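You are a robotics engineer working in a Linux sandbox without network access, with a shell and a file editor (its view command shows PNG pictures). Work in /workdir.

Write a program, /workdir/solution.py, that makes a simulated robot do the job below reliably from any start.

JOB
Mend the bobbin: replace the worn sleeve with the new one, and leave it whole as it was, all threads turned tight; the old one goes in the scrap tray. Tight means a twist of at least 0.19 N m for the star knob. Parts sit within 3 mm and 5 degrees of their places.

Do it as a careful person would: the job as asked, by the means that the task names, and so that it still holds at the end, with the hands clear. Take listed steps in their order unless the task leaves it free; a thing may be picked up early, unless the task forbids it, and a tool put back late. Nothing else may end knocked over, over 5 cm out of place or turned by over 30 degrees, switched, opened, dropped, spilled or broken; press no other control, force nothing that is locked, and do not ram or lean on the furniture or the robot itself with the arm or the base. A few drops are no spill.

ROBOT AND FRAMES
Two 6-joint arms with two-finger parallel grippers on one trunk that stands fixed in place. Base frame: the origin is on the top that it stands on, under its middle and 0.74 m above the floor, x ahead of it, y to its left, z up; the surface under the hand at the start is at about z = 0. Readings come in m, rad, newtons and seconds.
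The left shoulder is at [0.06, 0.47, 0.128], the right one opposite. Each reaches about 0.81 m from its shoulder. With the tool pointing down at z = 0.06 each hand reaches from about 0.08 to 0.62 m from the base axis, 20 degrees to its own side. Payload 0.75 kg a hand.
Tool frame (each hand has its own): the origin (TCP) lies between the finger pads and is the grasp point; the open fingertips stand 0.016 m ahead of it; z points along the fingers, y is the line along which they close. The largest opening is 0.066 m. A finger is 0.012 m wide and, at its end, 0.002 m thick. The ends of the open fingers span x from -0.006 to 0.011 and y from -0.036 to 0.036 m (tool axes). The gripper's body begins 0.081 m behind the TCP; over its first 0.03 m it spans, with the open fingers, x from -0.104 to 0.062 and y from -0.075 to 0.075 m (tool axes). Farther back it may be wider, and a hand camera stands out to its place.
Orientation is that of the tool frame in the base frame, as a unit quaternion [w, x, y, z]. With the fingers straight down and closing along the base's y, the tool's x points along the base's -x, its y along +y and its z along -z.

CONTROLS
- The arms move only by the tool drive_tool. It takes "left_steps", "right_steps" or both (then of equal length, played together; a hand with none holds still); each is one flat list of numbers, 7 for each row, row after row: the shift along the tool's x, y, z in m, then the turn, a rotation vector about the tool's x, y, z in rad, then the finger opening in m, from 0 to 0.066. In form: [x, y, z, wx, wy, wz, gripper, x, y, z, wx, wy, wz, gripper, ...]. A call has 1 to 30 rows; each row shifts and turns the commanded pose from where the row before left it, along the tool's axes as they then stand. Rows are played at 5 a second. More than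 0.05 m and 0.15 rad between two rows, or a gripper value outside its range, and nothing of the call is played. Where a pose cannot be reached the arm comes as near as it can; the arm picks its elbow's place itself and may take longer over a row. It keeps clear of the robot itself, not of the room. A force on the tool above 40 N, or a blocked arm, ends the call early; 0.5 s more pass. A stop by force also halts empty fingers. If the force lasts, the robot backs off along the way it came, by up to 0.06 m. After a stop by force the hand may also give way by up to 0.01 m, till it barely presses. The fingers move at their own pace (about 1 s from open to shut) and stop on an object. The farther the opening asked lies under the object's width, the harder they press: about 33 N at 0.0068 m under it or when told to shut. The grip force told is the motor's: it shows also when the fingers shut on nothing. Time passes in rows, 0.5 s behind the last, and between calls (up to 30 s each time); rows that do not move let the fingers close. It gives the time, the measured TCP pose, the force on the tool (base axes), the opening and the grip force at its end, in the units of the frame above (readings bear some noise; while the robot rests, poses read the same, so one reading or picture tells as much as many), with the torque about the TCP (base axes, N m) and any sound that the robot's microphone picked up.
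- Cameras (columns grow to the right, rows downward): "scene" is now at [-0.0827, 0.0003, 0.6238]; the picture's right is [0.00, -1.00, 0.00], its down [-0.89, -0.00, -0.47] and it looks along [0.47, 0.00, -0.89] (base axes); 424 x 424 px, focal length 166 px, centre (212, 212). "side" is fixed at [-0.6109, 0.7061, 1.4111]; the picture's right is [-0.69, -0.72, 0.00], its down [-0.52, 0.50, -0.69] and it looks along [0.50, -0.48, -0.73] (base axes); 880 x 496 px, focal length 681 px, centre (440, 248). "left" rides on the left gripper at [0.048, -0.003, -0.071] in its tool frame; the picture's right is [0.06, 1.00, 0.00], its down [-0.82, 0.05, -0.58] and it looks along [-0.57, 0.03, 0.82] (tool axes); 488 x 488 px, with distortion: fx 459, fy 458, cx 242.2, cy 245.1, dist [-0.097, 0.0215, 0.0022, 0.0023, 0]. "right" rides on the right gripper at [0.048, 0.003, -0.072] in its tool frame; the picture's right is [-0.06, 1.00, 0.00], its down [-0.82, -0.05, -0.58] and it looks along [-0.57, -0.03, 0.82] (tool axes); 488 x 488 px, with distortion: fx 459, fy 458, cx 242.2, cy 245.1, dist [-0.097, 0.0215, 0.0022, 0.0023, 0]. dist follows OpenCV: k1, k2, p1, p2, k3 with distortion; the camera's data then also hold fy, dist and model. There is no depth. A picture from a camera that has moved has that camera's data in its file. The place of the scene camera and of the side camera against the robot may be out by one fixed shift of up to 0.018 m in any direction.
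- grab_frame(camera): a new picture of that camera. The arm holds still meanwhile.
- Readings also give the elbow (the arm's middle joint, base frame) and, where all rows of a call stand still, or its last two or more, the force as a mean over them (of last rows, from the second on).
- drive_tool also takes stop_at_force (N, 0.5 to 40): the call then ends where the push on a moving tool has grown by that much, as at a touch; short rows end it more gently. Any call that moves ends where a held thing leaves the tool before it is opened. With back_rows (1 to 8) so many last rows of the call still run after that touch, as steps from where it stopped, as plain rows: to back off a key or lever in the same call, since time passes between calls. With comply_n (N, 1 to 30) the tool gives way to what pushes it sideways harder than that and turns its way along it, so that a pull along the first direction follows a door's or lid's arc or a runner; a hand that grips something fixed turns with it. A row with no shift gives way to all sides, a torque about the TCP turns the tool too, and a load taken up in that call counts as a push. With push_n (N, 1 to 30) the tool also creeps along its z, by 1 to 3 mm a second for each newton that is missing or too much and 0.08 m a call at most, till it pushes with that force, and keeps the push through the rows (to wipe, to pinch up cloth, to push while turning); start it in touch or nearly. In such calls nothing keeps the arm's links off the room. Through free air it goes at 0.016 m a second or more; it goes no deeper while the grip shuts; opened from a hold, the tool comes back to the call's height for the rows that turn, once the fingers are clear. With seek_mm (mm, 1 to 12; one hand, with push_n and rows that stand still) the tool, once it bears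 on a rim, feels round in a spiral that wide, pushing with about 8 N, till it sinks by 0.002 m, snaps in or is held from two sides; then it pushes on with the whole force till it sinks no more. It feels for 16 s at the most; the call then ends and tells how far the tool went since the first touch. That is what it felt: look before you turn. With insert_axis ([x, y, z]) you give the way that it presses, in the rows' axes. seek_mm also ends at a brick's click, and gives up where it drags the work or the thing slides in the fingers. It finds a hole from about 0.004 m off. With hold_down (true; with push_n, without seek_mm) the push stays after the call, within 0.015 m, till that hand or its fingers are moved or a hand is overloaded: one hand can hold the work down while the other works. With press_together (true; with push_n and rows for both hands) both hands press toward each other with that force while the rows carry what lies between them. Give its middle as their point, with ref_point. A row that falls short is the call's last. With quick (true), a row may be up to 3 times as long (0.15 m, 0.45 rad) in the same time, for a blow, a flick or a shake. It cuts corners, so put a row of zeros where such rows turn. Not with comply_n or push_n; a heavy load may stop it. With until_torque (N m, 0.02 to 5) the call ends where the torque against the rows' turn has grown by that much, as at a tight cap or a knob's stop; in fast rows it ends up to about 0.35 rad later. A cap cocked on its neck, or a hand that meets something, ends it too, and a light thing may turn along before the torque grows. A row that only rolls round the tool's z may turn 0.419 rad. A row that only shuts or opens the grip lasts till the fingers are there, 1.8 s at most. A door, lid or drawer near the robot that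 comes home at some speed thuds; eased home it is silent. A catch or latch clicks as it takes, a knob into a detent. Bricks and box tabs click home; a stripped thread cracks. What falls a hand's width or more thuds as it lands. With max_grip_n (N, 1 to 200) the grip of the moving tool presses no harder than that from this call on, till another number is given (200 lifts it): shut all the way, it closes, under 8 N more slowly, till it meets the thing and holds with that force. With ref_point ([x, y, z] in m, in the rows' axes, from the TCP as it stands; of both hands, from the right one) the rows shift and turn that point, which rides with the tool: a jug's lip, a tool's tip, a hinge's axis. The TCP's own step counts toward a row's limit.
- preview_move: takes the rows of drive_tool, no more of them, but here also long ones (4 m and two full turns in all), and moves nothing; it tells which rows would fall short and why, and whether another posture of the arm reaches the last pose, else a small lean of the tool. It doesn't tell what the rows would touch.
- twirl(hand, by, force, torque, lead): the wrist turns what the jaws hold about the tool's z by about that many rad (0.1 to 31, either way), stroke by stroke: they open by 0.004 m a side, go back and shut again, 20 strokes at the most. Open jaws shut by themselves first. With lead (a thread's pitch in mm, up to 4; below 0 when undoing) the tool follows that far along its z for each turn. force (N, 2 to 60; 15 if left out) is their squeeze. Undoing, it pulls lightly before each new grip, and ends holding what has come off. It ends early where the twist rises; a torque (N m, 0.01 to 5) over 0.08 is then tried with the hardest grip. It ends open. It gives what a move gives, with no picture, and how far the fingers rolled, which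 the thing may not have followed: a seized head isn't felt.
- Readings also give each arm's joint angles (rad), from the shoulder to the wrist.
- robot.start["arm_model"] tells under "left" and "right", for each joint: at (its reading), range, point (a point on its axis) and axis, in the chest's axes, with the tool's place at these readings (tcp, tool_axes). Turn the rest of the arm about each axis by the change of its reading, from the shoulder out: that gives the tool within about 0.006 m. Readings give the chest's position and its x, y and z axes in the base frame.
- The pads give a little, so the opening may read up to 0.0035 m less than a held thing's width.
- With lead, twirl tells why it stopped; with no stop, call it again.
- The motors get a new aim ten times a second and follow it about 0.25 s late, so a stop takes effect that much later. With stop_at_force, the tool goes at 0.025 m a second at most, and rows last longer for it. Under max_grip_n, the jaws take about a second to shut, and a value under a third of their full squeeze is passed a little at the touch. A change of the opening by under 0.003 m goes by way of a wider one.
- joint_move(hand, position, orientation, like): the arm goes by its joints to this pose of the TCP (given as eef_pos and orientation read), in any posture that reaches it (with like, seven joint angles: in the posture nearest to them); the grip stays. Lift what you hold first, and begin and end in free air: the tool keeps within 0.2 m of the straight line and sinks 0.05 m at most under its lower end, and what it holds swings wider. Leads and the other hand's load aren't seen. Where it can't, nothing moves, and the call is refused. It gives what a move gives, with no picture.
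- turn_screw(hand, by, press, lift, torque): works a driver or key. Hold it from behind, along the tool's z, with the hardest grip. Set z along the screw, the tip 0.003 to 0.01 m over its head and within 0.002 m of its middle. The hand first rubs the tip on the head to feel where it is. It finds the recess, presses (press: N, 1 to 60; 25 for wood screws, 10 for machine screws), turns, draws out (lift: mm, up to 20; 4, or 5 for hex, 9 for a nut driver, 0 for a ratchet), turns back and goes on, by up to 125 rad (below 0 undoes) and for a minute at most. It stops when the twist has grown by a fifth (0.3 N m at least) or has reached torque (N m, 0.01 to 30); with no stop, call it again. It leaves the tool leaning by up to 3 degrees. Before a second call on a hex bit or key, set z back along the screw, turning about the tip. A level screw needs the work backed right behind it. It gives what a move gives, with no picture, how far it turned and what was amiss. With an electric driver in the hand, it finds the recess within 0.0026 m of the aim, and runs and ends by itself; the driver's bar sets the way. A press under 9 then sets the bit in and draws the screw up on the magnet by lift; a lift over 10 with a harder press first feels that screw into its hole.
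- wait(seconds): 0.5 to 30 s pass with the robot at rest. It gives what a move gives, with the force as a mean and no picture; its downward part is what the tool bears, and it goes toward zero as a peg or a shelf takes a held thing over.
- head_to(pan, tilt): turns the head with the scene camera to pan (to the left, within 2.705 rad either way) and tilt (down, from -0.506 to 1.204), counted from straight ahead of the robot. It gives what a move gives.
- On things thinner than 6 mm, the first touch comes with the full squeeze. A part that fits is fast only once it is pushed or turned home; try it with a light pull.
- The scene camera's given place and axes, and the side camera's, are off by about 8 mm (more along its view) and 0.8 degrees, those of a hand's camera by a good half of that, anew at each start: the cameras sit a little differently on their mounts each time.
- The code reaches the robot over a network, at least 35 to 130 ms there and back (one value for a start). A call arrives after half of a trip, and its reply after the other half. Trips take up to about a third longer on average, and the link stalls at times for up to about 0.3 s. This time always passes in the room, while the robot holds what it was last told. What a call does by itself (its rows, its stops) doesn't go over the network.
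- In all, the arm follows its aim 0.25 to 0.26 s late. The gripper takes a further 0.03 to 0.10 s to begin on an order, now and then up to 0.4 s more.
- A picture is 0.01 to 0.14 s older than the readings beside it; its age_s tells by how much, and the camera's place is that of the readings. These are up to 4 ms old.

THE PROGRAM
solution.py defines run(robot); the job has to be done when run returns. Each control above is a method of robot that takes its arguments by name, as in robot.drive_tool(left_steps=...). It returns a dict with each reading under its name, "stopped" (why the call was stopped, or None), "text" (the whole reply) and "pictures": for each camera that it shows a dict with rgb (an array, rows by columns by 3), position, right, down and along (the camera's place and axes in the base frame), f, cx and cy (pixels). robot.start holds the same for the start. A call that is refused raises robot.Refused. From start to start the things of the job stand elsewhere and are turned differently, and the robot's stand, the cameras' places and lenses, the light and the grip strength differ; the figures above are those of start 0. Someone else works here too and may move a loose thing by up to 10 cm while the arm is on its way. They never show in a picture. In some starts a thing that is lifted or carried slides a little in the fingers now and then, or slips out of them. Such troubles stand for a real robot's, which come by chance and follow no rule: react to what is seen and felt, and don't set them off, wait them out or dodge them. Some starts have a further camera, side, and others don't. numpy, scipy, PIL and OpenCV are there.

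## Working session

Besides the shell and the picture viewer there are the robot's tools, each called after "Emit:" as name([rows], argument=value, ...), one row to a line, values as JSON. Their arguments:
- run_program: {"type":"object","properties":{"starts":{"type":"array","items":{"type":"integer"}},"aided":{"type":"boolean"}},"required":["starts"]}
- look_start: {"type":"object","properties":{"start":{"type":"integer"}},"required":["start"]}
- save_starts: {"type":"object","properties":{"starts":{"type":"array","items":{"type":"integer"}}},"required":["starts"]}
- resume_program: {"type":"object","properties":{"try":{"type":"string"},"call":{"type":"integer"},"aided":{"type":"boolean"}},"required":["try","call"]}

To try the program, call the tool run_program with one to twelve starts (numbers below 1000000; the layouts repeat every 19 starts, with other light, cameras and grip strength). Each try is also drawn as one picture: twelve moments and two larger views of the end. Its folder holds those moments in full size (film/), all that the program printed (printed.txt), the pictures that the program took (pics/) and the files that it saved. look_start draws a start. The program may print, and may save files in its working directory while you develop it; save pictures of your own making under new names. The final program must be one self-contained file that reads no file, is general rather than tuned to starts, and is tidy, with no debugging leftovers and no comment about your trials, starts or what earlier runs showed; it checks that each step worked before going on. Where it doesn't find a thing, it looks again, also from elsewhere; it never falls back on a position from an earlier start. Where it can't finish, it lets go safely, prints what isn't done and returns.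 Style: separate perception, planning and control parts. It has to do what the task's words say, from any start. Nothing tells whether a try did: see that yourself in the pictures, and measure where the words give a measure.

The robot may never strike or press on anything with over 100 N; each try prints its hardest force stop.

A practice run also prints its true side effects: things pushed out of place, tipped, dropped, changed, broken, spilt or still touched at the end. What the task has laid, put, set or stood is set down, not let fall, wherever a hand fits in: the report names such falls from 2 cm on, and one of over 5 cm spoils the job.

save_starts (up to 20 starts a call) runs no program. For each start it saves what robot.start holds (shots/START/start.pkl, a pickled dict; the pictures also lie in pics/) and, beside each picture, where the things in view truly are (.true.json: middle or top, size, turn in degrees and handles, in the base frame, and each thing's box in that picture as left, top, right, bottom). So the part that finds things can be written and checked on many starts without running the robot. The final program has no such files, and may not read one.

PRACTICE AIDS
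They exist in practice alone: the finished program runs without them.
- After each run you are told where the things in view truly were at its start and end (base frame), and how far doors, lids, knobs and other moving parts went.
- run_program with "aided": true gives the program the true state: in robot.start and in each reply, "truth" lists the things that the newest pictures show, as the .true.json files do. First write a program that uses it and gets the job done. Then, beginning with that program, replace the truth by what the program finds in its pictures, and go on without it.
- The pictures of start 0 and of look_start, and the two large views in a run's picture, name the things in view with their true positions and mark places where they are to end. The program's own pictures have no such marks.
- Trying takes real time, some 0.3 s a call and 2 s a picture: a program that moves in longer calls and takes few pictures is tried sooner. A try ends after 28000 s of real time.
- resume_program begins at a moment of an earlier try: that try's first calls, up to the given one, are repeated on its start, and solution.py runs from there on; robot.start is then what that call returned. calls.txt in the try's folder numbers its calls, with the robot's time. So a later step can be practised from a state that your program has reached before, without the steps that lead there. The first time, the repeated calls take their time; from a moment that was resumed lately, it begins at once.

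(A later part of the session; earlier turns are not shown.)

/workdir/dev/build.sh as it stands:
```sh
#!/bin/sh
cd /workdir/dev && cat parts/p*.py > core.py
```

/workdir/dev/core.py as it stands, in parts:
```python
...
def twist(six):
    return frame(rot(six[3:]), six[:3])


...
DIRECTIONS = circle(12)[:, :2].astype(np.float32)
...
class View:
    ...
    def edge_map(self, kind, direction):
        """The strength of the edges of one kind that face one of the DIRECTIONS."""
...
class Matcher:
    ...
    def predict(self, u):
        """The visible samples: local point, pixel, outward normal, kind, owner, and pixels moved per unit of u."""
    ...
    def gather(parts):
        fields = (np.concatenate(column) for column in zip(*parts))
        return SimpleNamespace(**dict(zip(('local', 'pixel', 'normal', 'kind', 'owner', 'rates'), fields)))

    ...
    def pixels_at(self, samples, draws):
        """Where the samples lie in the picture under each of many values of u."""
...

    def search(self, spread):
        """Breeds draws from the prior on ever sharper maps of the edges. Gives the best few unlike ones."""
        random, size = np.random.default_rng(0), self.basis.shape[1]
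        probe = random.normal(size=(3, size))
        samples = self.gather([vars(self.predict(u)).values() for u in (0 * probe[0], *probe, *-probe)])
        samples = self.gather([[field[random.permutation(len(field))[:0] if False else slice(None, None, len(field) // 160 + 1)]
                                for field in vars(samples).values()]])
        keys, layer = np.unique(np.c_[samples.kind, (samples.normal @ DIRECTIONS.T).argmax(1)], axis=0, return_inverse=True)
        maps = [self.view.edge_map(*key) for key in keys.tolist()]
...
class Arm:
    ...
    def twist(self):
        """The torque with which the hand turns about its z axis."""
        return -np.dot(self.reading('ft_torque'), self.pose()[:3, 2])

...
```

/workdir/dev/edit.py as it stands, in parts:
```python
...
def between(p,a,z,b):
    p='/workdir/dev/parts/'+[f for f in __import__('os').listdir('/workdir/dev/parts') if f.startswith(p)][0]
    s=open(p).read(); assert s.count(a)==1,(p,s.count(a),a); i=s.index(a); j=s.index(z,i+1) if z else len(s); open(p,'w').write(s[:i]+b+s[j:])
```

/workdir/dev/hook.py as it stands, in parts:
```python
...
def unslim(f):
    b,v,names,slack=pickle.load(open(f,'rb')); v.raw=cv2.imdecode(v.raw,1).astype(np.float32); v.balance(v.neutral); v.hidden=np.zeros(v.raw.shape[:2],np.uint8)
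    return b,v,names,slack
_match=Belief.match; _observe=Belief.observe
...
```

```bash
cd /workdir; sed -n 1,300p dev/parts/p6_job.py
```

```text
# =================================================================================================
# Skills: looking for things and handling them
# =================================================================================================

class Scout:
    """Takes the cameras to where they can see, and finds what is lost."""

    SCENE_SLACK = doubt(0.002, 0.002, 1, 1)

    def __init__(self, robot, belief, planner, arms):
        self.robot, self.belief, self.planner, self.arms = robot, belief, planner, arms
        self.studied = set()

    def nearest_arms(self, place):
        return sorted(self.arms.values(), key=lambda arm: np.linalg.norm(arm.chain.shoulder - place))

    def travel(self, arm, goal):
        """Only one arm works at a time."""
        self.arms[HANDS[arm.hand == 'left']].park()
        arm.travel(goal)

    def bobbin(self):
        return ['stand'] + self.belief.children('stand')

    def scene(self):
        view = View(self.robot.grab_frame(camera='scene')['pictures']['scene'], 'scene')
        return Survey(view, self.belief.pose('scene eye'), self.planner.known_balls(HANDS))

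    def see(self, arm, name):
        """Corrects a thing's pose from the hand's camera. A loose thing that is not there is lost."""
        if name == 'stand' or self.belief.parent[name] == 'stand':
            self.belief.loosen('stand', doubt(4e-4, 1e-5, 0.02, 0.4))
            if not self.belief.observe(arm.look(), *self.bobbin(), jump=doubt(0.004, 0.002, 0.5, 2)):
                raise Trouble('the bobbin does not look as expected')
            return
        pose = self.belief.pose(name)
        self.belief.loosen(name, level_doubt(name, pose, 5e-4, 1e-5, 0.02, 3))
        if not self.belief.observe(arm.look(), name, jump=level_doubt(name, pose, 0.01, 0.001, 0.5, 15)):
            self.belief.forget(name)
            raise Trouble(f'the {TITLE[name]} is not where it was')

    def beside_bobbin(self, arm, turn, height):
        """Takes the hand's camera to where it sees the bobbin from above and from one side."""
        stand = self.belief.pose('stand')
        away = stand[:3, 3] - arm.chain.shoulder
        poses = [headed(stand, np.arctan2(away[1], away[0]) + turn + aside) @ shift(x=-0.03) @ grip_pose(height, tilt)
                 for tilt in (0, 15, -15) for aside in (0, 0.5, -0.5)]
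        pose = next((pose for pose in poses if self.planner.ease(arm.hand, [pose]) > 0.3), None)
        if pose is not None:
            self.travel(arm, pose)
        return pose is not None

    def study_bobbin(self, arm):
        """Looks at the bobbin from three sides, once for each arm. That also shows up the arm's errors."""
        if arm.hand not in self.studied:
            for turn, height in ((0, 0.215), (2, 0.2), (-2, 0.2)):
                if self.beside_bobbin(arm, turn, height):
                    self.see(arm, 'stand')
            self.studied.add(arm.hand)

    def suppose(self, name, pose, spread):
        """Puts a thing into the belief. The bobbin is whole when it is first found."""
        self.belief.place(name, pose, level_doubt(name, pose, *spread))
        if name == 'stand':
            self.mount('worn', COLLAR_TOP, 3e-4)
            self.mount('knob', DRUM_TOP, 5e-4, 0, 15)

    def mount(self, name, height, height_doubt, angle=0.0, angle_doubt=1):
        """Takes a thing to sit on the bobbin's axis."""
        self.belief.place(name, shift(z=height) @ spin(angle), doubt(3e-4, height_doubt, 0.2, angle_doubt), 'stand')

    def guesses(self, survey, name):
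        """Where a thing may be, the nearest to where it was last seen first."""
        poses = [pose for pose in survey.guesses(name) if not survey.on_leaflet(pose, self.planner.leaflet)]
        if name in self.belief.last_seen:
            poses.sort(key=lambda pose: np.linalg.norm(pose[:2, 3] - self.belief.last_seen[name][:2]))
        return poses[:4]

    def spot(self, survey, name):
        """Takes a thing to stand upright where the scene camera sees it."""
        for pose in self.guesses(survey, name):
            self.suppose(name, pose, (0.02, 0.0007, 0.15, 5))
            if self.belief.observe(survey.view, name, least=0.3, slack=self.SCENE_SLACK):
                return True
            self.belief.forget(name, note=False)
        return False

    def identify(self, view, name, guess):
        """Tries each way in which the thing may rest near a guess, and keeps the one that fits best."""
        trials = []
        for rest in resting_poses(name):
            pose = guess @ shift(z=self.planner.floor(guess[:3, 3])) @ rest
            self.suppose(name, pose, (0.012, 0.002, 2, 12))
            fit = self.belief.match(view, [name], doubt(2e-4, 2e-4, 0.1, 0.2))
            if fit and fit.support > 0.42:
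                trials.append((fit.merit, pose))
        if trials:
            self.suppose(name, max(trials, key=lambda trial: trial[0])[1], (0.012, 0.002, 2, 12))
            return self.belief.observe(view, name)
        self.belief.forget(name, note=False)
        return False

    def inspect(self, name, place):
        """Looks down on a place with a free hand's camera. Tells whether the thing was found."""
        for arm in self.nearest_arms(place):
            pose = None if arm.load() else self.planner.vantage(arm.hand, place)
            if pose is not None:
                self.travel(arm, pose)
                view, eye = arm.look(), arm.hand + ' eye'
                view.hide_fingers(self.belief.pose(arm.hand, eye), self.belief.opening[arm.hand])
                survey = Survey(view, self.belief.pose(eye), self.planner.known_balls(()))
                return any(self.identify(view, name, guess) for guess in self.guesses(survey, name))
        return False

    def fell_back(self, name):
        """Whether a thing that was lost over the bobbin has come to sit on it."""
        stand = self.belief.pose('stand')[:3, 3]
        if np.linalg.norm((self.belief.last_seen.get(name, stand + 1) - stand)[:2]) > 0.03:
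            return False
        arm = next(arm for arm in self.nearest_arms(stand) if not arm.load())
        if not self.beside_bobbin(arm, 0, 0.25):
            return False
        self.see(arm, 'stand')
        view = arm.look()
        for height in (THREAD_START,) if name == 'knob' else (COLLAR_TOP, 0.06, 0.09, 0.11):
            self.mount(name, height, 0.003 if name == 'knob' else 0.01, 0, 15)
            if self.belief.observe(view, name, least=0.5):
                return True
        self.belief.forget(name, note=False)
        return False

    def find(self, name):
        """Looks for a thing with the scene camera, then place by place with the hands' cameras."""
        if name not in ('stand', 'tray') and self.fell_back(name):
            return
        for arm in self.arms.values():
            arm.park()
        survey = self.scene()
        if name in ('stand', 'tray') and self.spot(survey, name):
            return
        hint = self.belief.last_seen.get(name, np.array([0.22, 0, 0]))
        grid = [np.array([x, y, 0]) for x in (0.1, 0.26, 0.42) for y in np.arange(-0.45, 0.4, 0.16)]
        places = [pose[:3, 3] for pose in self.guesses(survey, name)] + [hint]
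        for place in places + sorted(grid, key=lambda point: np.linalg.norm((point - hint)[:2])):
            if self.inspect(name, place):
                return
        raise Trouble(f'the {TITLE[name]} is nowhere to be seen')


class Handler:
    """Picks things up, carries them and sets them down."""

    # A sleeve that is squeezed goes oval and binds on the drum.
    GRIP_FORCE = {'knob': 25, 'worn': 7, 'new': 7}
    GRIP_WIDTH = {'knob': (0.033, 0.058), 'worn': (0.045, 0.059), 'new': (0.045, 0.059)}

    def __init__(self, belief, planner, arms, scout):
        self.belief, self.planner, self.arms, self.scout = belief, planner, arms, scout

    def holder(self, name):
        return self.arms.get(self.belief.parent.get(name))

    def height(self, name):
        return self.belief.pose(name, 'stand')[2, 3]

    def off_axis(self, name):
        return np.hypot(*self.belief.pose(name, 'stand')[:2, 3])

    def tool_for(self, name, pose):
        """The tool pose that puts the held thing at a pose."""
        return pose @ inv(self.belief.local[name])

    def on_axis(self, name, height):
        """The tool pose that puts the held thing on the bobbin's axis at a height, turned as it is."""
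        goal = self.belief.pose('stand') @ shift(z=height)
        return self.tool_for(name, goal @ spin(heading(inv(goal) @ self.belief.pose(name))))

    def close_on(self, arm, name):
        low, high = self.GRIP_WIDTH[name]
        if not low < arm.fingers(0, self.GRIP_FORCE[name]) < high:
            raise Trouble(f'the grip on the {TITLE[name]} failed')

    def hold(self, arm, name):
        self.belief.attach(name, arm.hand, doubt(0.001, 5e-4, 0.5, 4))
        self.check_hold(arm)

    def check_hold(self, arm):
        """Measures how the load lies in the hand, and gives it up as lost if it is gone."""
        name, view = arm.load(), arm.look()
        self.belief.loosen(name, 0.3 * self.belief.grip_play(name))
        if arm.reading('opening') > self.GRIP_WIDTH[name][0]:
            for scale in (9, 60):
                if self.belief.observe(view, name, jump=scale * self.belief.grip_play(name), least=0.3):
                    return view
        self.belief.forget(name)
        raise Trouble(f'the {TITLE[name]} slipped out of the fingers')

    def watch(self, arm):
        """Measures the load and the bobbin under it in one view."""
        name, view = arm.load(), self.check_hold(arm)
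        self.belief.loosen('stand', doubt(3e-4, 1e-5, 0.02, 0.3))
        self.belief.observe(view, *self.scout.bobbin())
        overlap = DRUM_TOP - self.height(name)
        if name != 'knob' and overlap > 0.006 and self.off_axis(name) < 0.006:
            ends = np.outer([0, min(overlap, SLEEVE_H)], UP)
            self.belief.require(name, 'stand', lambda pose: apply(pose, ends)[:, :2].ravel(), [3e-4] * 4)

    def take(self, arm, name, grip):
        """Comes down on a thing, looking on the way, grips it and lifts it."""
        on_bobbin = self.belief.parent[name] == 'stand'
        self.scout.travel(arm, self.planner.approach(name, grip, 0.075))
        self.scout.see(arm, name)
        arm.settle(self.planner.approach(name, grip, 0.045), 0.002)
        self.scout.see(arm, name)
        arm.settle(self.planner.approach(name, grip, 0.036))
        arm.settle(self.planner.approach(name, grip, 0), 0.0015)
        self.scout.see(arm, name)
        self.close_on(arm, name)
        self.hold(arm, name)
        if on_bobbin:
            self.draw_off(arm)
        else:
            arm.rise(arm.pose()[2, 3] + 0.03)
            self.check_hold(arm)

    def draw_off(self, arm):
        """Raises the load along the bobbin's axis until it is clear of the stud."""
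        name = arm.load()
        for _ in range(12):
            height = self.height(name)
            if height > STUD_TOP + 0.008 or self.off_axis(name) > 0.03:
                return
            arm.expect_free(arm.slide(self.on_axis(name, min(height + 0.025, STUD_TOP + 0.016)),
                                      free=False, pace=0.005))
            self.watch(arm)
        raise Trouble(f'the {TITLE[name]} does not come off')

    def carry(self, arm, goal, heights, ignore=()):
        """Brings the load to the first of some heights over a goal. Returns the goal as it is turned."""
        name = arm.load()
        self.draw_off(arm)
        _, goal = self.planner.turn_to_suit(arm.hand, goal, inv(self.belief.local[name]), heights, ignore)
        if goal is None:
            raise Trouble(f'the {arm.hand} hand has no room')
        self.scout.travel(arm, self.tool_for(name, goal @ shift(z=heights[0])))
        return goal

    def set_down(self, arm, spot):
        """Lowers the load on to a spot under it until the arm lags, lets go and looks at it."""
        name = arm.load()
        self.check_hold(arm)
        arm.settle(self.tool_for(name, spot @ shift(z=0.01)), 0.002, 0.002)
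        self.check_hold(arm)
        for depth in (0.003, 0.007, 0.011):
            arm.slide(self.tool_for(name, spot @ shift(z=-depth)), free=False, pace=0.003)
            self.check_hold(arm)
            if self.belief.pose(name)[2, 3] > spot[2, 3] - depth + 0.0015:
                break
        pose = self.belief.pose(name)
        self.belief.place(name, shift(*pose[:2, 3], spot[2, 3]) @ spin(heading(pose)), doubt(0.004, 7e-4, 0.3, 5))
        arm.fingers(WIDE_OPEN)
        arm.rise(arm.pose()[2, 3] + 0.06)
        self.scout.see(arm, name)

    def set_aside(self, arm, hands):
        """Leaves the load on the table where these hands reach it."""
        name = arm.load()
        for spot in self.planner.free_spots(hands, name):
            if self.planner.turn_to_suit(arm.hand, spot, inv(self.belief.local[name]), SET_DOWN)[0] > 0.3:
                return self.set_down(arm, self.carry(arm, spot, SET_DOWN))
        raise Trouble(f'there is no room for the {TITLE[name]}')

    def plan_fetch(self, name, goal, heights, ignore):
        """The arm and the grip that best take a thing to a goal, or None."""
        best = 0, None
        for arm in self.scout.nearest_arms(goal[:3, 3] / 2 + self.belief.pose(name)[:3, 3] / 2):
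            rating, grip = self.planner.choose_grip(arm.hand, name, goal, heights, ignore)
            if rating > best[0] * 1.2:
                best = rating, (arm, grip)
        return best[1]

    def fetch(self, name, target, floor, heights):
        """Gets a thing into a hand that can bring it to a target, passing it on by the table if need be."""
        goal, ignore = self.belief.pose(target) @ shift(z=floor), (target, *self.belief.children(target))
        arm = self.holder(name)
        if arm and self.planner.turn_to_suit(arm.hand, goal, inv(self.belief.local[name]), heights, ignore)[0] > 0:
            return arm
        plan = None if arm else self.plan_fetch(name, goal, heights, ignore)
        if plan is None:
            if not arm:
                plans = (self.plan_fetch(name, spot, SET_DOWN, ()) for spot in self.planner.free_spots(HANDS, name)[:3])
                arm, grip = next(filter(None, plans), (None, None))
                if not arm:
                    raise Trouble(f'no hand reaches the {TITLE[name]}')
                self.take(arm, name, grip)
            self.set_aside(arm, HANDS)
            plan = self.plan_fetch(name, goal, heights, ignore)
        if plan is None:
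            raise Trouble(f'no hand can bring the {TITLE[name]} to the {TITLE[target]}')
        if target == 'stand' or self.belief.parent[name] == 'stand':
```

```bash
cd /workdir; sed -n 300,560p dev/parts/p6_job.py; cat dev/hook.py dev/wrap.py dev/edit.py dev/sh.sh
```

```text
        if target == 'stand' or self.belief.parent[name] == 'stand':
            self.scout.study_bobbin(plan[0])
        self.take(plan[0], name, plan[1])
        return plan[0]

    def line_up(self, arm, heights):
        """Comes down over the bobbin's axis, looking and correcting at each height."""
        self.watch(arm)
        for height in heights:
            arm.settle(self.on_axis(arm.load(), height), 0.0008, 0.002)
            self.watch(arm)
        arm.settle(self.on_axis(arm.load(), heights[-1]), 0.0007, 0.003)

    def lower_to(self, arm, height, lag):
        """Lowers the load along the bobbin's axis, with no more push than the soft arm's lag gives."""
        name = arm.load()
        for _ in range(2):
            arm.expect_free(arm.slide(self.on_axis(name, height), free=False, pace=0.004))
            self.watch(arm)
            if self.height(name) < height + lag:
                return
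        raise Trouble(f'the {TITLE[name]} catches on the bobbin')

    def leave_on_bobbin(self, arm):
        """Lets go of the load on the bobbin's axis, rises and looks at it."""
        name = arm.load()
        pose = self.belief.pose(name, 'stand')
        self.scout.mount(name, pose[2, 3], 0.002, heading(pose), 5)
        arm.fingers(WIDE_OPEN)
        arm.rise(arm.pose()[2, 3] + 0.05)
        view = arm.look()
        self.belief.observe(view, *self.scout.bobbin())
        if not self.belief.observe(view, name, jump=doubt(5e-4, 0.008, 1, 15)):
            self.belief.forget(name)
            raise Trouble(f'the {TITLE[name]} did not stay on the bobbin')


class Turner:
    """Turns the knob on its stud, stroke by stroke, and watches it rise or sink."""

    GRIP = spin(np.pi / 6) @ grip_pose(GRIPS['knob'][0])
    ROLL_END = 2.8
    # The motor's torque at which the knob is tight. It includes the wrist's own friction.
    TIGHT_TWIST = 0.5

    def __init__(self, belief, planner, scout, handler):
        self.belief, self.planner, self.scout, self.handler = belief, planner, scout, handler

    def over_knob(self, arm, height=0.0):
        """The tool pose on the stud's axis for a grip on the knob, with the roll as it is."""
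        goal = self.belief.pose('stand') @ shift(z=self.handler.height('knob') + height) @ self.GRIP
        return goal @ spin(heading(inv(goal) @ arm.pose()))

    def reach(self):
        """Brings the open fingers of the nearer hand round the knob."""
        arm = self.scout.nearest_arms(self.belief.pose('stand')[:3, 3])[0]
        self.scout.study_bobbin(arm)
        self.scout.travel(arm, self.over_knob(arm, 0.05))
        self.scout.see(arm, 'knob')
        arm.settle(self.over_knob(arm, 0.035), 0.0015)
        arm.settle(self.over_knob(arm), 0.002)
        self.scout.see(arm, 'knob')
        return arm

    def grip(self, arm, side):
        """Winds the open hand back towards one end of its roll and shuts it on two opposite lobes."""
        phase = heading(self.belief.pose('knob', arm.hand) @ self.GRIP)
        spare = (side * (side * self.ROLL_END - arm.rolled() - phase)) % (np.pi / 3)
        arm.expect_free(arm.roll(side * (self.ROLL_END - spare)))
        arm.settle(self.over_knob(arm))
        self.handler.close_on(arm, 'knob')
        return arm.rolled()

    def release(self, arm, gripped_at):
        """Opens the fingers after a stroke. Returns how much the knob rose."""
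        before, turned = self.belief.local['knob'], arm.rolled() - gripped_at
        arm.fingers(WIDE_OPEN)
        height = np.clip(before[2, 3] - turned / 2 / np.pi * PITCH, DRUM_TOP, THREAD_START + 0.001)
        self.scout.mount('knob', height, 0.001, heading(before) - turned, 10)
        self.scout.see(arm, 'knob')
        return self.handler.height('knob') - before[2, 3]

    def unscrew(self):
        """Turns the knob until it rises no more, and takes it off."""
        arm = self.reach()
        for _ in range(16):
            gripped_at = self.grip(arm, 1)
            arm.roll(-self.ROLL_END)
            if self.release(arm, gripped_at) < 0.0004 and self.handler.height('knob') > THREAD_START - 0.0012:
                break
        else:
            raise Trouble('the star knob does not come loose')
        self.grip(arm, -1)
        self.handler.hold(arm, 'knob')
        self.handler.draw_off(arm)

    def tighten(self, arm):
        """One stroke: briskly while the seat is far, then in small steps. Tells whether it ended tight."""
        free_turn = (self.handler.height('knob') - DRUM_TOP - 0.001) / PITCH * 2 * np.pi
        if free_turn > 0.3:
            arm.roll(min(arm.rolled() + free_turn, self.ROLL_END), until_torque=0.35)
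        angle = arm.command[5] * arm.roll_sign()
        while arm.twist() < self.TIGHT_TWIST and angle < self.ROLL_END - 0.01:
            angle = min(angle + (0.25 if arm.twist() < 0.17 else 0.05), self.ROLL_END)
            arm.expect_free(arm.roll(angle, pace=0.13))
        return arm.twist() >= self.TIGHT_TWIST

    def screw_down(self):
        """Turns the knob down until it is tight. Tells whether it is then on its seat."""
        arm, idle = self.reach(), 0
        while idle < 4:
            gripped_at = self.grip(arm, -1)
            arm.slide(shift(z=-0.002) @ arm.pose(), free=False)
            tight = self.tighten(arm)
            idle += self.release(arm, gripped_at) > -0.0005
            if tight:
                arm.rise(arm.pose()[2, 3] + 0.04)
                self.scout.see(arm, 'knob')
                return self.handler.height('knob') < DRUM_TOP + 0.0015
        return False


# =================================================================================================
# The job
# =================================================================================================

class Job:
    """Takes the next step that the believed state calls for, until none is left."""

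    def __init__(self, robot):
        self.robot = robot
        self.belief = Belief(robot.start)
        self.planner = Planner(self.belief)
        self.arms = {hand: Arm(robot, self.belief, self.planner, hand) for hand in HANDS}
        self.scout = Scout(robot, self.belief, self.planner, self.arms)
        self.handler = Handler(self.belief, self.planner, self.arms, self.scout)
        self.turner = Turner(self.belief, self.planner, self.scout, self.handler)
        self.ready = self.tight = False

    def prepare(self):
        """Clears the view, learns where each hand's camera sits from its fingers, and surveys the table."""
        first = View(self.robot.start['pictures']['scene'], 'scene')
        self.planner.leaflet = Survey(first, self.belief.pose('scene eye')).leaflet()
        for arm in self.arms.values():
            arm.rise(0.32)
            arm.park()
            arm.anchor()
            for width in (0.012, WIDE_OPEN):
                arm.fingers(width)
                self.belief.observe(arm.look(), arm.hand, slack=doubt(5e-4, 7e-4, 0.3, 0.3))
        survey = self.scout.scene()
        self.planner.leaflet = survey.leaflet()
        for name in ('stand', 'tray', 'new'):
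            self.scout.spot(survey, name)
        self.ready = True

    def put_knob_aside(self):
        arm = self.handler.holder('knob')
        self.handler.set_aside(arm, [arm.hand])

    def scrap_worn(self):
        arm = self.handler.fetch('worn', 'tray', TRAY_FLOOR, SET_DOWN)
        spot = self.handler.carry(arm, self.belief.pose('tray') @ shift(z=TRAY_FLOOR), SET_DOWN, ('tray',))
        self.handler.check_hold(arm)
        self.scout.see(arm, 'tray')
        self.handler.set_down(arm, shift(*self.belief.pose('tray')[:2, 3], TRAY_FLOOR) @ spin(heading(spot)))
        self.scout.see(arm, 'tray')
        if (abs(self.belief.pose('worn', 'tray')[:2, 3]) > np.array(TRAY[:2]) - SLEEVE_R).any():
            raise Trouble('the worn sleeve is not in the tray')
        self.belief.attach('worn', 'tray', doubt(0.001, 1e-4, 0.1, 1))

    def bring_to_bobbin(self, name, seat):
        heights = (STUD_TOP + 0.022, seat)
        arm = self.handler.fetch(name, 'stand', 0, heights)
        self.handler.carry(arm, self.belief.pose('stand'), heights, self.scout.bobbin())
        return arm

    def fit_new(self):
        arm = self.bring_to_bobbin('new', COLLAR_TOP)
        self.handler.line_up(arm, (STUD_TOP + 0.008, DRUM_TOP + 0.005))
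        for height in (DRUM_TOP - 0.011, 0.085, 0.06, 0.04):
            self.handler.lower_to(arm, height, 0.006)
        self.handler.lower_to(arm, COLLAR_TOP - 0.003, 0.006)
        self.handler.leave_on_bobbin(arm)

    def place_knob(self):
        arm = self.bring_to_bobbin('knob', THREAD_START)
        self.handler.line_up(arm, (STUD_TOP + 0.012, STUD_TOP + 0.005))
        self.handler.lower_to(arm, THREAD_START - 0.003, 0.0055)
        self.handler.leave_on_bobbin(arm)

    def fasten_knob(self):
        self.tight = self.turner.screw_down()
        if not self.tight:
            self.turner.unscrew()
            raise Trouble('the star knob did not run down its thread')

    def undone(self):
        """The parts of the job that are still to do, each with its step."""
        parent = self.belief.parent.get
        seated = parent('new') == 'stand' and self.handler.height('new') < COLLAR_TOP + 0.002
        steps = [('survey the table', self.prepare, not self.ready)]
        steps += [(f'find the {TITLE[name]}', partial(self.scout.find, name), name not in self.belief.local)
                  for name in TITLE]
        steps += [('unscrew the star knob', self.turner.unscrew, parent('knob') == 'stand' and not seated),
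                  ('put the star knob aside', self.put_knob_aside, parent('knob') in HANDS and not seated),
                  ('put the worn sleeve in the tray', self.scrap_worn, parent('worn') != 'tray'),
                  ('fit the new sleeve', self.fit_new, not seated),
                  ('put the star knob back', self.place_knob, parent('knob') != 'stand'),
                  ('tighten the star knob', self.fasten_knob, not self.tight)]
        return [(title, step) for title, step, needed in steps if needed]

    def recover(self):
        """Finds out what the hands still hold; an empty hand opens and rises clear."""
        for arm in self.arms.values():
            with suppress(Trouble, self.robot.Refused):
                if arm.load():
                    self.handler.check_hold(arm)
            with suppress(Trouble, self.robot.Refused):
                if not arm.load():
                    arm.fingers(WIDE_OPEN)
                    arm.rise(0.2)

    def mend(self):
        troubles = Counter()
        for _ in range(60):
            if not self.undone():
                return
            title, step = self.undone()[0]
            try:
                step()
            except (Trouble, self.robot.Refused) as trouble:
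                print(f'Could not {title} this time: {trouble}')
                troubles[title] += 1
                self.recover()
                if troubles[title] > (1 if title.startswith('find') else 6):
                    return

    def leave(self):
        """Sets down whatever is still held, and takes the hands clear."""
        for arm in self.arms.values():
            with suppress(Trouble, self.robot.Refused):
                if arm.load():
                    self.handler.set_aside(arm, [arm.hand])
            with suppress(Trouble, self.robot.Refused):
                arm.park()


def run(robot):
    job = Job(robot)
    job.mend()
    job.leave()
    undone = [title for title, _ in job.undone()]
    print('Not done: ' + ', '.join(undone) + '.' if undone else 'The bobbin is mended.')
"""Development wrapper: logs calls, draws fits, compares with the truth, saves checkpoints."""
import sys, os, pickle, time, builtins, traceback
sys.path.insert(0,'/workdir/dev')
import numpy as np, cv2
import core
from core import *
np.set_printoptions(precision=4,suppress=True,linewidth=200)
NAME={'stand':'bobbin stand','worn':'worn sleeve','new':'new sleeve','knob':'star knob','tray':'scrap tray'}
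MID={'stand':0.0665,'worn':0.044,'new':0.044,'knob':0.016,'tray':0.0175}
S=type('S',(),{})(); S.n=0; S.f=None; S.truth={}; S.job=None; S.k=0; S.t=0; S.last=None
def log(*a): builtins.print(*a,file=S.f,flush=True)
class Proxy:
    def __init__(s,robot): s.r=robot; s.start=robot.start; s.Refused=robot.Refused
    def __getattr__(s,name):
        fn=getattr(s.r,name)
        def call(**kw):
            out=fn(**kw); S.n+=1; S.t=out.get('time_s',S.t)
            for t in out.get('truth') or []:
                if 'centre' in t: S.truth[t['name']]=t
            if name=='drive_tool':
                h='left' if 'left_steps' in kw else 'right'; rows=np.array(kw[h+'_steps']).reshape(-1,7)
                opt={k:v for k,v in kw.items() if not k.endswith('_steps')}
                log(f'[{S.n}] t={S.t} {h} rows {len(rows)} sum {(rows[:,:3].sum(0)*1e3).round(1)} roll {rows[:,5].sum():.2f} g {rows[-1,6]} {opt or ""} -> {out[h+"_eef_pos"]} j7 {out[h+"_joint angles"][6]} F {out[h+"_force"]} T {out[h+"_ft_torque"]} op {out[h+"_opening"]} {out[h+"_grasp_force"]}', out['stopped'] or '')
            elif name!='grab_frame': log(f'[{S.n}] {name} {kw}')
            if name!='grab_frame':
                for l in out['text'].split('\n'):
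                    if l and not l.startswith(('time_s','left','right','chest','head','truth')): log('      >>',l[:400])
            return out
        return call
def overlay(view,fit,text,scale=1.5):
    im=cv2.resize(np.clip(view.raw,0,255).astype(np.uint8)[:,:,::-1],None,fx=scale,fy=scale,interpolation=cv2.INTER_CUBIC).copy()
    if fit is not None:
        for p,w in zip(fit.samples.pixel,fit.weight):
            cv2.circle(im,tuple(int(v) for v in np.round(((p+.5)*scale-.5)*8)),10 if view.camera!='scene' else 4,(0,255,0) if w>.3 else (0,0,255),-1,cv2.LINE_AA,3)
    cv2.putText(im,text,(3,int(im.shape[0]-8)),0,.7,(0,255,255),2)
    return im
def report(b,names):
    for n in names:
        if n in NAME and n in b.local:
            T=b.pose(n); c=apply(T,UP*MID[n]); t=S.truth.get(NAME[n]); par=b.parent[n]; L=b.local[n]
            sd=np.sqrt(np.diag(b.cov[b.block[n],b.block[n]]))
            log(f'      {n}: {c} tilt {np.degrees(lean(T)):.2f} yaw {np.degrees(heading(T)):.0f}',f'| in {par}: {(L[:3,3]*1e3).round(1)} ax {L[:3,2].round(3)}' if par else '', f'| true {t["centre"]} tilt {t["tilt"]} yaw {t["yaw"]}' if t else '')
def slim(view):
    import copy
    v=copy.copy(view); v.neutral=np.median((view.raw/np.maximum(view.rgb,1e-3)).reshape(-1,3),0); v.raw=cv2.imencode('.png',np.clip(view.raw+.5,0,255).astype(np.uint8))[1]; v.rgb=None; v.hidden=None; v.slopes=None; v.edge_maps=None
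    return v
def unslim(f):
    b,v,names,slack=pickle.load(open(f,'rb')); v.raw=cv2.imdecode(v.raw,1).astype(np.float32); v.balance(v.neutral); v.hidden=np.zeros(v.raw.shape[:2],np.uint8)
    return b,v,names,slack
_match=Belief.match; _observe=Belief.observe
def match(self,view,names,slack):
    t0=time.time(); pre=pickle.dumps((self,slim(view),names,slack)) if KEEP else None
    fit=_match(self,view,names,slack); S.k+=1; S.last=fit
    txt=f'{S.n} {"+".join(names)} '+(f'{fit.support:.2f}' if fit else 'none')
    os.makedirs('fit',exist_ok=True); stem=f'fit/{S.n:03d}_{S.k:03d}_{"+".join(names)}'
    cv2.imwrite(stem+'.jpg',overlay(view,fit,txt))
    if KEEP: open(stem+'.pkl','wb').write(pre)
    if fit:
        x=fit.evidence[2].reshape(-1,6)
        log(f'   fit {view.camera} {txt} n={len(fit.weight)} each',[round(float(fit.weight[fit.samples.owner==i].mean()),2) if (fit.samples.owner==i).any() else None for i in range(len(names))],f'|u| {np.linalg.norm(fit.u):.1f}',' '.join(f'{(r[:3]*1e3).round(1)}{np.degrees(r[3:]).round(1)}' for r in x),f'{time.time()-t0:.2f}s')
    else: log('   fit',view.camera,txt)
    return fit
def observe(self,view,*names,**kw):
    ok=_observe(self,view,*names,**kw); report(self,names)
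    if not ok: log('      NOT SEEN')
    return ok
KEEP=True
Belief.match=match; Belief.observe=observe
_play=Arm.play
def play(self,rows,**o):
    before=self.belief.joints[self.hand].copy(); r=_play(self,rows,**o); j=self.belief.joints[self.hand]
    log('      lead',((self.command-j)*1e3).round(1).tolist(),'moved',((j-before)*1e3).round(1).tolist(),'sense',self.sense.astype(int).tolist(),'bias',(self.bias*1e3).round().tolist())
    return r
Arm.play=play
def rel(job,name):
    T=job.belief.pose(name,'stand'); t=S.truth.get(NAME[name]); s=S.truth.get(NAME['stand'])
    log(f'      REL {name} bottom {(T[:3,3]*1e3).round(1)} tilt {np.degrees(T[:2,2]).round(1)}', f'| true mid {(np.array(t["centre"])-np.r_[s["centre"][:2],MID[name]])*1e3} tilt {t["tilt"]}' if t and s else '')
def put_robot(job,r):
    job.robot=r; job.scout.robot=r
    for a in job.arms.values(): a.robot=r
def save(tag):
    job=S.job; robot=job.robot
    put_robot(job,None); pickle.dump((job,S.n,S.truth),open(f'ck_{tag}.pkl','wb')); put_robot(job,robot); log(f'=== checkpoint {tag} at call {S.n} t={S.t}')
def begin(robot,resume=None):
    S.f=open('log.txt','w'); S.n=0; S.k=0; S.truth={}; S.step=0; robot=Proxy(robot)
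    if resume:
        job,S.n,S.truth=pickle.load(open(resume,'rb')); put_robot(job,robot)
    else:
        pickle.dump(robot.start,open('start_copy.pkl','wb'))
        for t in robot.start.get('truth') or []:
            if 'centre' in t: S.truth[t['name']]=t
        job=Job(robot)
    S.job=job
    return job
def _print(*a):
    builtins.print(f'[call {S.n} t={S.t}]',*a); log('!!!',*a)
core.print=_print
_undone=Job.undone
def undone(self):
    out=[]
    for title,step in _undone(self):
        def go(title=title,step=step):
            S.step+=1; tag=f'{S.step:02d}_{title.replace(" ","_")}'; save(tag); t0=time.process_time()
            builtins.print(f'  step {tag} call {S.n} t={S.t}')
            try: step()
            except Trouble: log(traceback.format_exc()); raise
            finally: log(f'=== end {tag} cpu {time.process_time()-t0:.1f}')
        out.append((title,go))
    return out
Job.undone=undone
def traced(cls,name,fmt=None):
    fn=getattr(cls,name)
    def w(self,*a,**k):
        t0=time.process_time()
        txt=' '.join(x.hand if isinstance(x,Arm) else str(x[:3,3].round(3)) if isinstance(x,np.ndarray) and x.shape==(4,4) else str(x) if isinstance(x,(str,int,float,tuple)) else '' for x in a)
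        log(f'--> {name} {txt}')
        r=fn(self,*a,**k)
        if isinstance(r,(bool,float,np.floating,np.bool_)): log(f'<-- {name} = {r}')
        return r
    setattr(cls,name,w)
for n in 'study_bobbin spot identify inspect fell_back find'.split(): traced(Scout,n)
for n in 'take draw_off carry set_down set_aside fetch line_up lower_to leave_on_bobbin'.split(): traced(Handler,n)
for n in 'reach grip release tighten'.split(): traced(Turner,n)
for n in 'travel park'.split(): traced(Arm,n)
traced(Job,'recover')
_watch=Handler.watch
def watch(self,arm):
    _watch(self,arm)
    if S.truth: rel(S.job,arm.load())
Handler.watch=watch
def finish(job):
    job.mend(); job.leave(); left=[t for t,_ in job.undone()]; errors(job); _print('END',left or 'done')
def errors(job):
    b=job.belief
    for h in HANDS:
        d=inv(b.given_mount[h])@b.local[h+' eye']; sd=np.sqrt(np.diag(b.cov))
        log('   ',h,'joint err deg',np.degrees(b.error[h]).round(2),'mount',(d[:3,3]*1e3).round(1),np.degrees(rotvec(d[:3,:3])).round(2),'sd',(sd[b.block[h+' eye']][:3]*1e3).round(1),'cam in tool',b.local[h+' eye'][:3,3],'bias',(job.arms[h].bias*1e3).round())
import sys; sys.path.insert(0,'/workdir/dev')
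from hook import *
def run(robot):
    finish(begin(robot))
def sub(p,a,b):
    p='/workdir/dev/parts/'+[f for f in __import__('os').listdir('/workdir/dev/parts') if f.startswith(p)][0]
    s=open(p).read(); assert s.count(a)==1,(p,s.count(a),a); open(p,'w').write(s.replace(a,b))
def between(p,a,z,b):
    p='/workdir/dev/parts/'+[f for f in __import__('os').listdir('/workdir/dev/parts') if f.startswith(p)][0]
    s=open(p).read(); assert s.count(a)==1,(p,s.count(a),a); i=s.index(a); j=s.index(z,i+1) if z else len(s); open(p,'w').write(s[:i]+b+s[j:])
#!/bin/sh
# usage: sh.sh run firstcall lastcall
awk -v a=$2 -v z=$3 '/^\[[0-9]+\]/{n=substr($1,2,length($1)-2)+0} /^   fit /{n=$3+0} n>=a && n<=z' /workdir/runs/$1/log.txt | grep -v -E "lead \[|^  File|^    [a-z~^]|^Traceback|^ +[~^]+$|^$|--> park" | sed -E 's/ [0-9.]+s$//; s/ +/ /g' | cut -c1-${4:-230}
```

```bash
cd /workdir/dev && python3 - <<'EOF'
from edit import *
between('p1','    def search(self, spread):',None,'''    def breed(self, samples, draws, width, random):
        """Evolves draws of u on maps of the edges that are blurred to a width. Gives the best first."""
        facing = (samples.normal @ DIRECTIONS.T).argmax(1)
        keys, layer = np.unique(np.c_[samples.kind, facing], axis=0, return_inverse=True)
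        cell = int(width / 1.5) + 1
        maps = [cv2.dilate(self.view.edge_map(*key), np.ones((2 * cell - 1,) * 2)) for key in keys.tolist()]
        maps = [cv2.GaussianBlur(image[::cell, ::cell], (0, 0), 0.7 * width / cell) for image in maps]
        maps = np.pad(maps, [(0, 0), (1, 1), (1, 1)])

        def cost(draws):
            cells = (self.pixels_at(samples, draws) / cell + 1.5).clip(0, maps.shape[-1] - 1).astype(int)
            return 0.5 * (draws ** 2).sum(1) - maps[layer.ravel(), cells[..., 1], cells[..., 0]].sum(1)

        costs = cost(draws)
        draws, costs = draws[np.argsort(costs)[:200]], np.sort(costs)[:200]
        for _ in range(12):
            apart = random.permutation(draws) - random.permutation(draws)
            offspring = draws + apart * random.uniform(0, 1, (len(draws), 1)) ** 2
            offered = cost(offspring)
            draws, costs = np.where((offered < costs)[:, None], offspring, draws), np.minimum(offered, costs)
        return draws[np.argsort(costs)]

    def search(self, spread):
        """A few unlike values of u that are worth refining, where the prior spreads over many pixels."""
        random, size = np.random.default_rng(0), self.basis.shape[1]
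        probes = random.normal(size=(3, size))
        samples = self.gather([vars(self.predict(u)).values() for u in (np.zeros(size), *probes, *-probes)])
        samples = self.gather([[field[::len(field) // 160 + 1] for field in vars(samples).values()]])
        draws = 1.3 * random.normal(size=(3000, size))
        for width in np.geomspace(np.clip(spread / 5, 1.5, 12), 1, 3):
            draws = self.breed(samples, draws, width, random)
        starts, pixels = [], self.pixels_at(samples, draws)
        while len(draws) and len(starts) < 4:
            starts.append(draws[0])
            unlike = abs(((pixels - pixels[0]) * samples.normal).sum(2)).mean(1) > 1.5
            draws, pixels = draws[unlike], pixels[unlike]
        return starts

    def fit(self):
        start = np.zeros(self.basis.shape[1])
        rates = self.predict(start).rates
        if len(rates) < 25:
            return None
        spread = np.percentile(np.linalg.norm(rates, axis=1), 80)
        starts = [start] + (self.search(spread) if spread > 3 else [])
        return max(filter(None, map(self.refine, starts)), key=lambda fit: fit.merit, default=None)


''')
EOF
./build.sh; cat t_survey.py; cat t_cap.py; awk 'length>120' core.py | wc -l
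```

```text
import sys,glob,json,pickle; sys.path.insert(0,'/workdir/dev')
import hook; from hook import *
Belief.match=hook._match; Belief.observe=hook._observe; S.f=open('/dev/null','w')
fits=[]
def match(self,view,names,slack):
    f=hook._match(self,view,names,slack); fits.append((names,f)); return f
Belief.match=match
for s in sorted(glob.glob('shots/*'),key=lambda p:int(p.split('/')[-1])):
    start=pickle.load(open(s+'/start.pkl','rb')); T={t['name']:t for t in json.load(open(s+'/pics/000_scene.true.json')) if 'centre' in t} if 0 else None
    j=json.load(open(glob.glob(s+'/pics/*scene.true.json')[0])); j=j if isinstance(j,list) else j.get('things',j)
    T={t['name']:t for t in j if 'centre' in t}
    job=Job(SimpleNamespace(start=start)); b=job.belief; fits.clear(); t0=time.time()
    sv=Survey(View(start['pictures']['scene'],'scene'),b.pose('scene eye'),job.planner.known_balls(HANDS)); job.planner.leaflet=sv.leaflet()
    out=[]
    for n in ('stand','tray','new'):
        ok=job.scout.spot(sv,n)
    for n in ('stand','tray','new'):
        t=T.get(NAME[n]); out.append(f'{n} '+(str(((b.pose(n)[:2,3]-t['centre'][:2])*1e3).round()) if t and n in b.local else f'{n in b.local}/{bool(t)}'))
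    print(s,*out,[('+'.join(n),round(float(f.support),2) if f else None) for n,f in fits],f'{time.time()-t0:.1f}')
"""Capture reliability: move the prior away from the best fit by a draw from it, and fit again."""
import sys,glob,random,copy; sys.path.insert(0,'/workdir/dev')
import hook; from hook import *
random.seed(1); rng=np.random.default_rng(0); groups={}
for r in ['016_start0']+[f'017_start{i}' for i in range(1,7)]:
    g=lambda p: sorted(glob.glob(f'runs/{r}/fit/*_{p}.pkl'))
    for k,fs in {'fingers':g('left')[:1]+g('right')[:1],'scene stand':g('stand')[:1],'scene tray':g('tray')[:1],'scene new':g('new')[:1],'first':g('stand+knob+worn')[1:2],'new table':g('new')[2:3],'sleeve held':g('new')[10:14:2]+g('worn')[3:6:2],'knob':g('knob')[1::8]}.items(): groups.setdefault(k,[]).extend(fs)
class M(Matcher):
    def fit(s): S.m=s; return Matcher.fit(s)
core.Matcher=M
for k,fs in groups.items():
    if sys.argv[1:] and not any(a in k for a in sys.argv[1:]): continue
    bad=n=0; t=0; why=[]
    for f in fs:
        b,v,names,slack=unslim(f); ref=hook._match(b,v,names,slack); m=S.m
        if not ref or ref.support<0.55: continue
        tw=(m.basis@ref.u).reshape(-1,6)
        for trial in range(max(3,40//len(fs))):
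            d=(m.basis@rng.normal(size=len(ref.u))*1.15).reshape(-1,6); things=dict(m.things)
            for i,nm in enumerate(names): things[nm]=(m.things[nm][0]@twist(tw[i])@inv(twist(d[i])),m.things[nm][1])
            t0=time.time(); fit=Matcher(v,things,names,m.basis).fit(); t+=time.time()-t0; n+=1
            if not fit or fit.support<ref.support-0.12: bad+=1; why.append(round(float(fit.support),2) if fit else None)
    print(f'{k}: {bad}/{n} bad, {t/n:.2f}s each',why,flush=True)
0
```

```bash
cd /workdir; export OMP_NUM_THREADS=1 OPENBLAS_NUM_THREADS=1; cat > dev/t_s3.py <<'EOF'
import sys,glob; sys.path.insert(0,'/workdir/dev')
import hook; from hook import *
rng=np.random.default_rng(0); ims=[]
for r in ['016_start0']+[f'017_start{i}' for i in range(1,7)]:
    f=sorted(glob.glob(f'runs/{r}/fit/*_stand.pkl'))[0]
    b,v,names,slack=unslim(f)
    for nm in (['stand'],['stand','knob','worn']):
        out=[]
        for k in range(6):
            b,v,names,slack=unslim(f)
            if k: b.local['stand']=b.local['stand']@twist(np.r_[rng.normal(size=2)*0.012,0,0,0,rng.normal()*0.07])
            fit=hook._match(b,v,nm,slack); out.append((round(float(fit.support),2),round(float(fit.merit))))
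        print(r,nm,len(fit.weight),out)
EOF
python3 dev/t_s3.py
```

```text
016_start0 ['stand'] 138 [(0.87, 50), (0.87, 50), (0.69, 42), (0.66, 52), (0.66, 37), (0.64, 44)]
016_start0 ['stand', 'knob', 'worn'] 315 [(0.79, 155), (0.79, 154), (0.79, 155), (0.79, 154), (0.79, 153), (0.79, 154)]
017_start1 ['stand'] 147 [(0.84, 53), (0.75, 46), (0.68, 46), (0.77, 48), (0.72, 66), (0.71, 60)]
017_start1 ['stand', 'knob', 'worn'] 313 [(0.78, 149), (0.78, 147), (0.78, 148), (0.78, 149), (0.78, 149), (0.78, 148)]
017_start2 ['stand'] 132 [(0.9, 53), (0.7, 45), (0.72, 43), (0.75, 67), (0.72, 41), (0.75, 58)]
017_start2 ['stand', 'knob', 'worn'] 311 [(0.76, 143), (0.75, 140), (0.76, 142), (0.76, 141), (0.75, 140), (0.75, 138)]
017_start3 ['stand'] 83 [(0.82, 32), (0.54, 24), (0.78, 24), (0.6, 24), (0.62, 21), (0.56, 21)]
017_start3 ['stand', 'knob', 'worn'] 289 [(0.8, 145), (0.8, 144), (0.8, 144), (0.8, 145), (0.79, 141), (0.79, 142)]
017_start4 ['stand'] 92 [(0.91, 38), (0.6, 28), (0.5, 17), (0.63, 21), (0.55, 20), (0.57, 25)]
017_start4 ['stand', 'knob', 'worn'] 286 [(0.8, 143), (0.79, 141), (0.81, 142), (0.81, 144), (0.81, 158), (0.8, 141)]
017_start5 ['stand'] 86 [(0.9, 54), (0.8, 34), (0.87, 28), (0.65, 32), (0.58, 32), (0.81, 42)]
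017_start5 ['stand', 'knob', 'worn'] 312 [(0.81, 159), (0.8, 140), (0.8, 156), (0.81, 159), (0.79, 138), (0.81, 159)]
017_start6 ['stand'] 110 [(0.9, 53), (0.71, 44), (0.73, 45), (0.67, 45), (0.7, 56), (0.7, 44)]
017_start6 ['stand', 'knob', 'worn'] 312 [(0.79, 152), (0.79, 150), (0.79, 153), (0.8, 153), (0.79, 152), (0.79, 152)]
```

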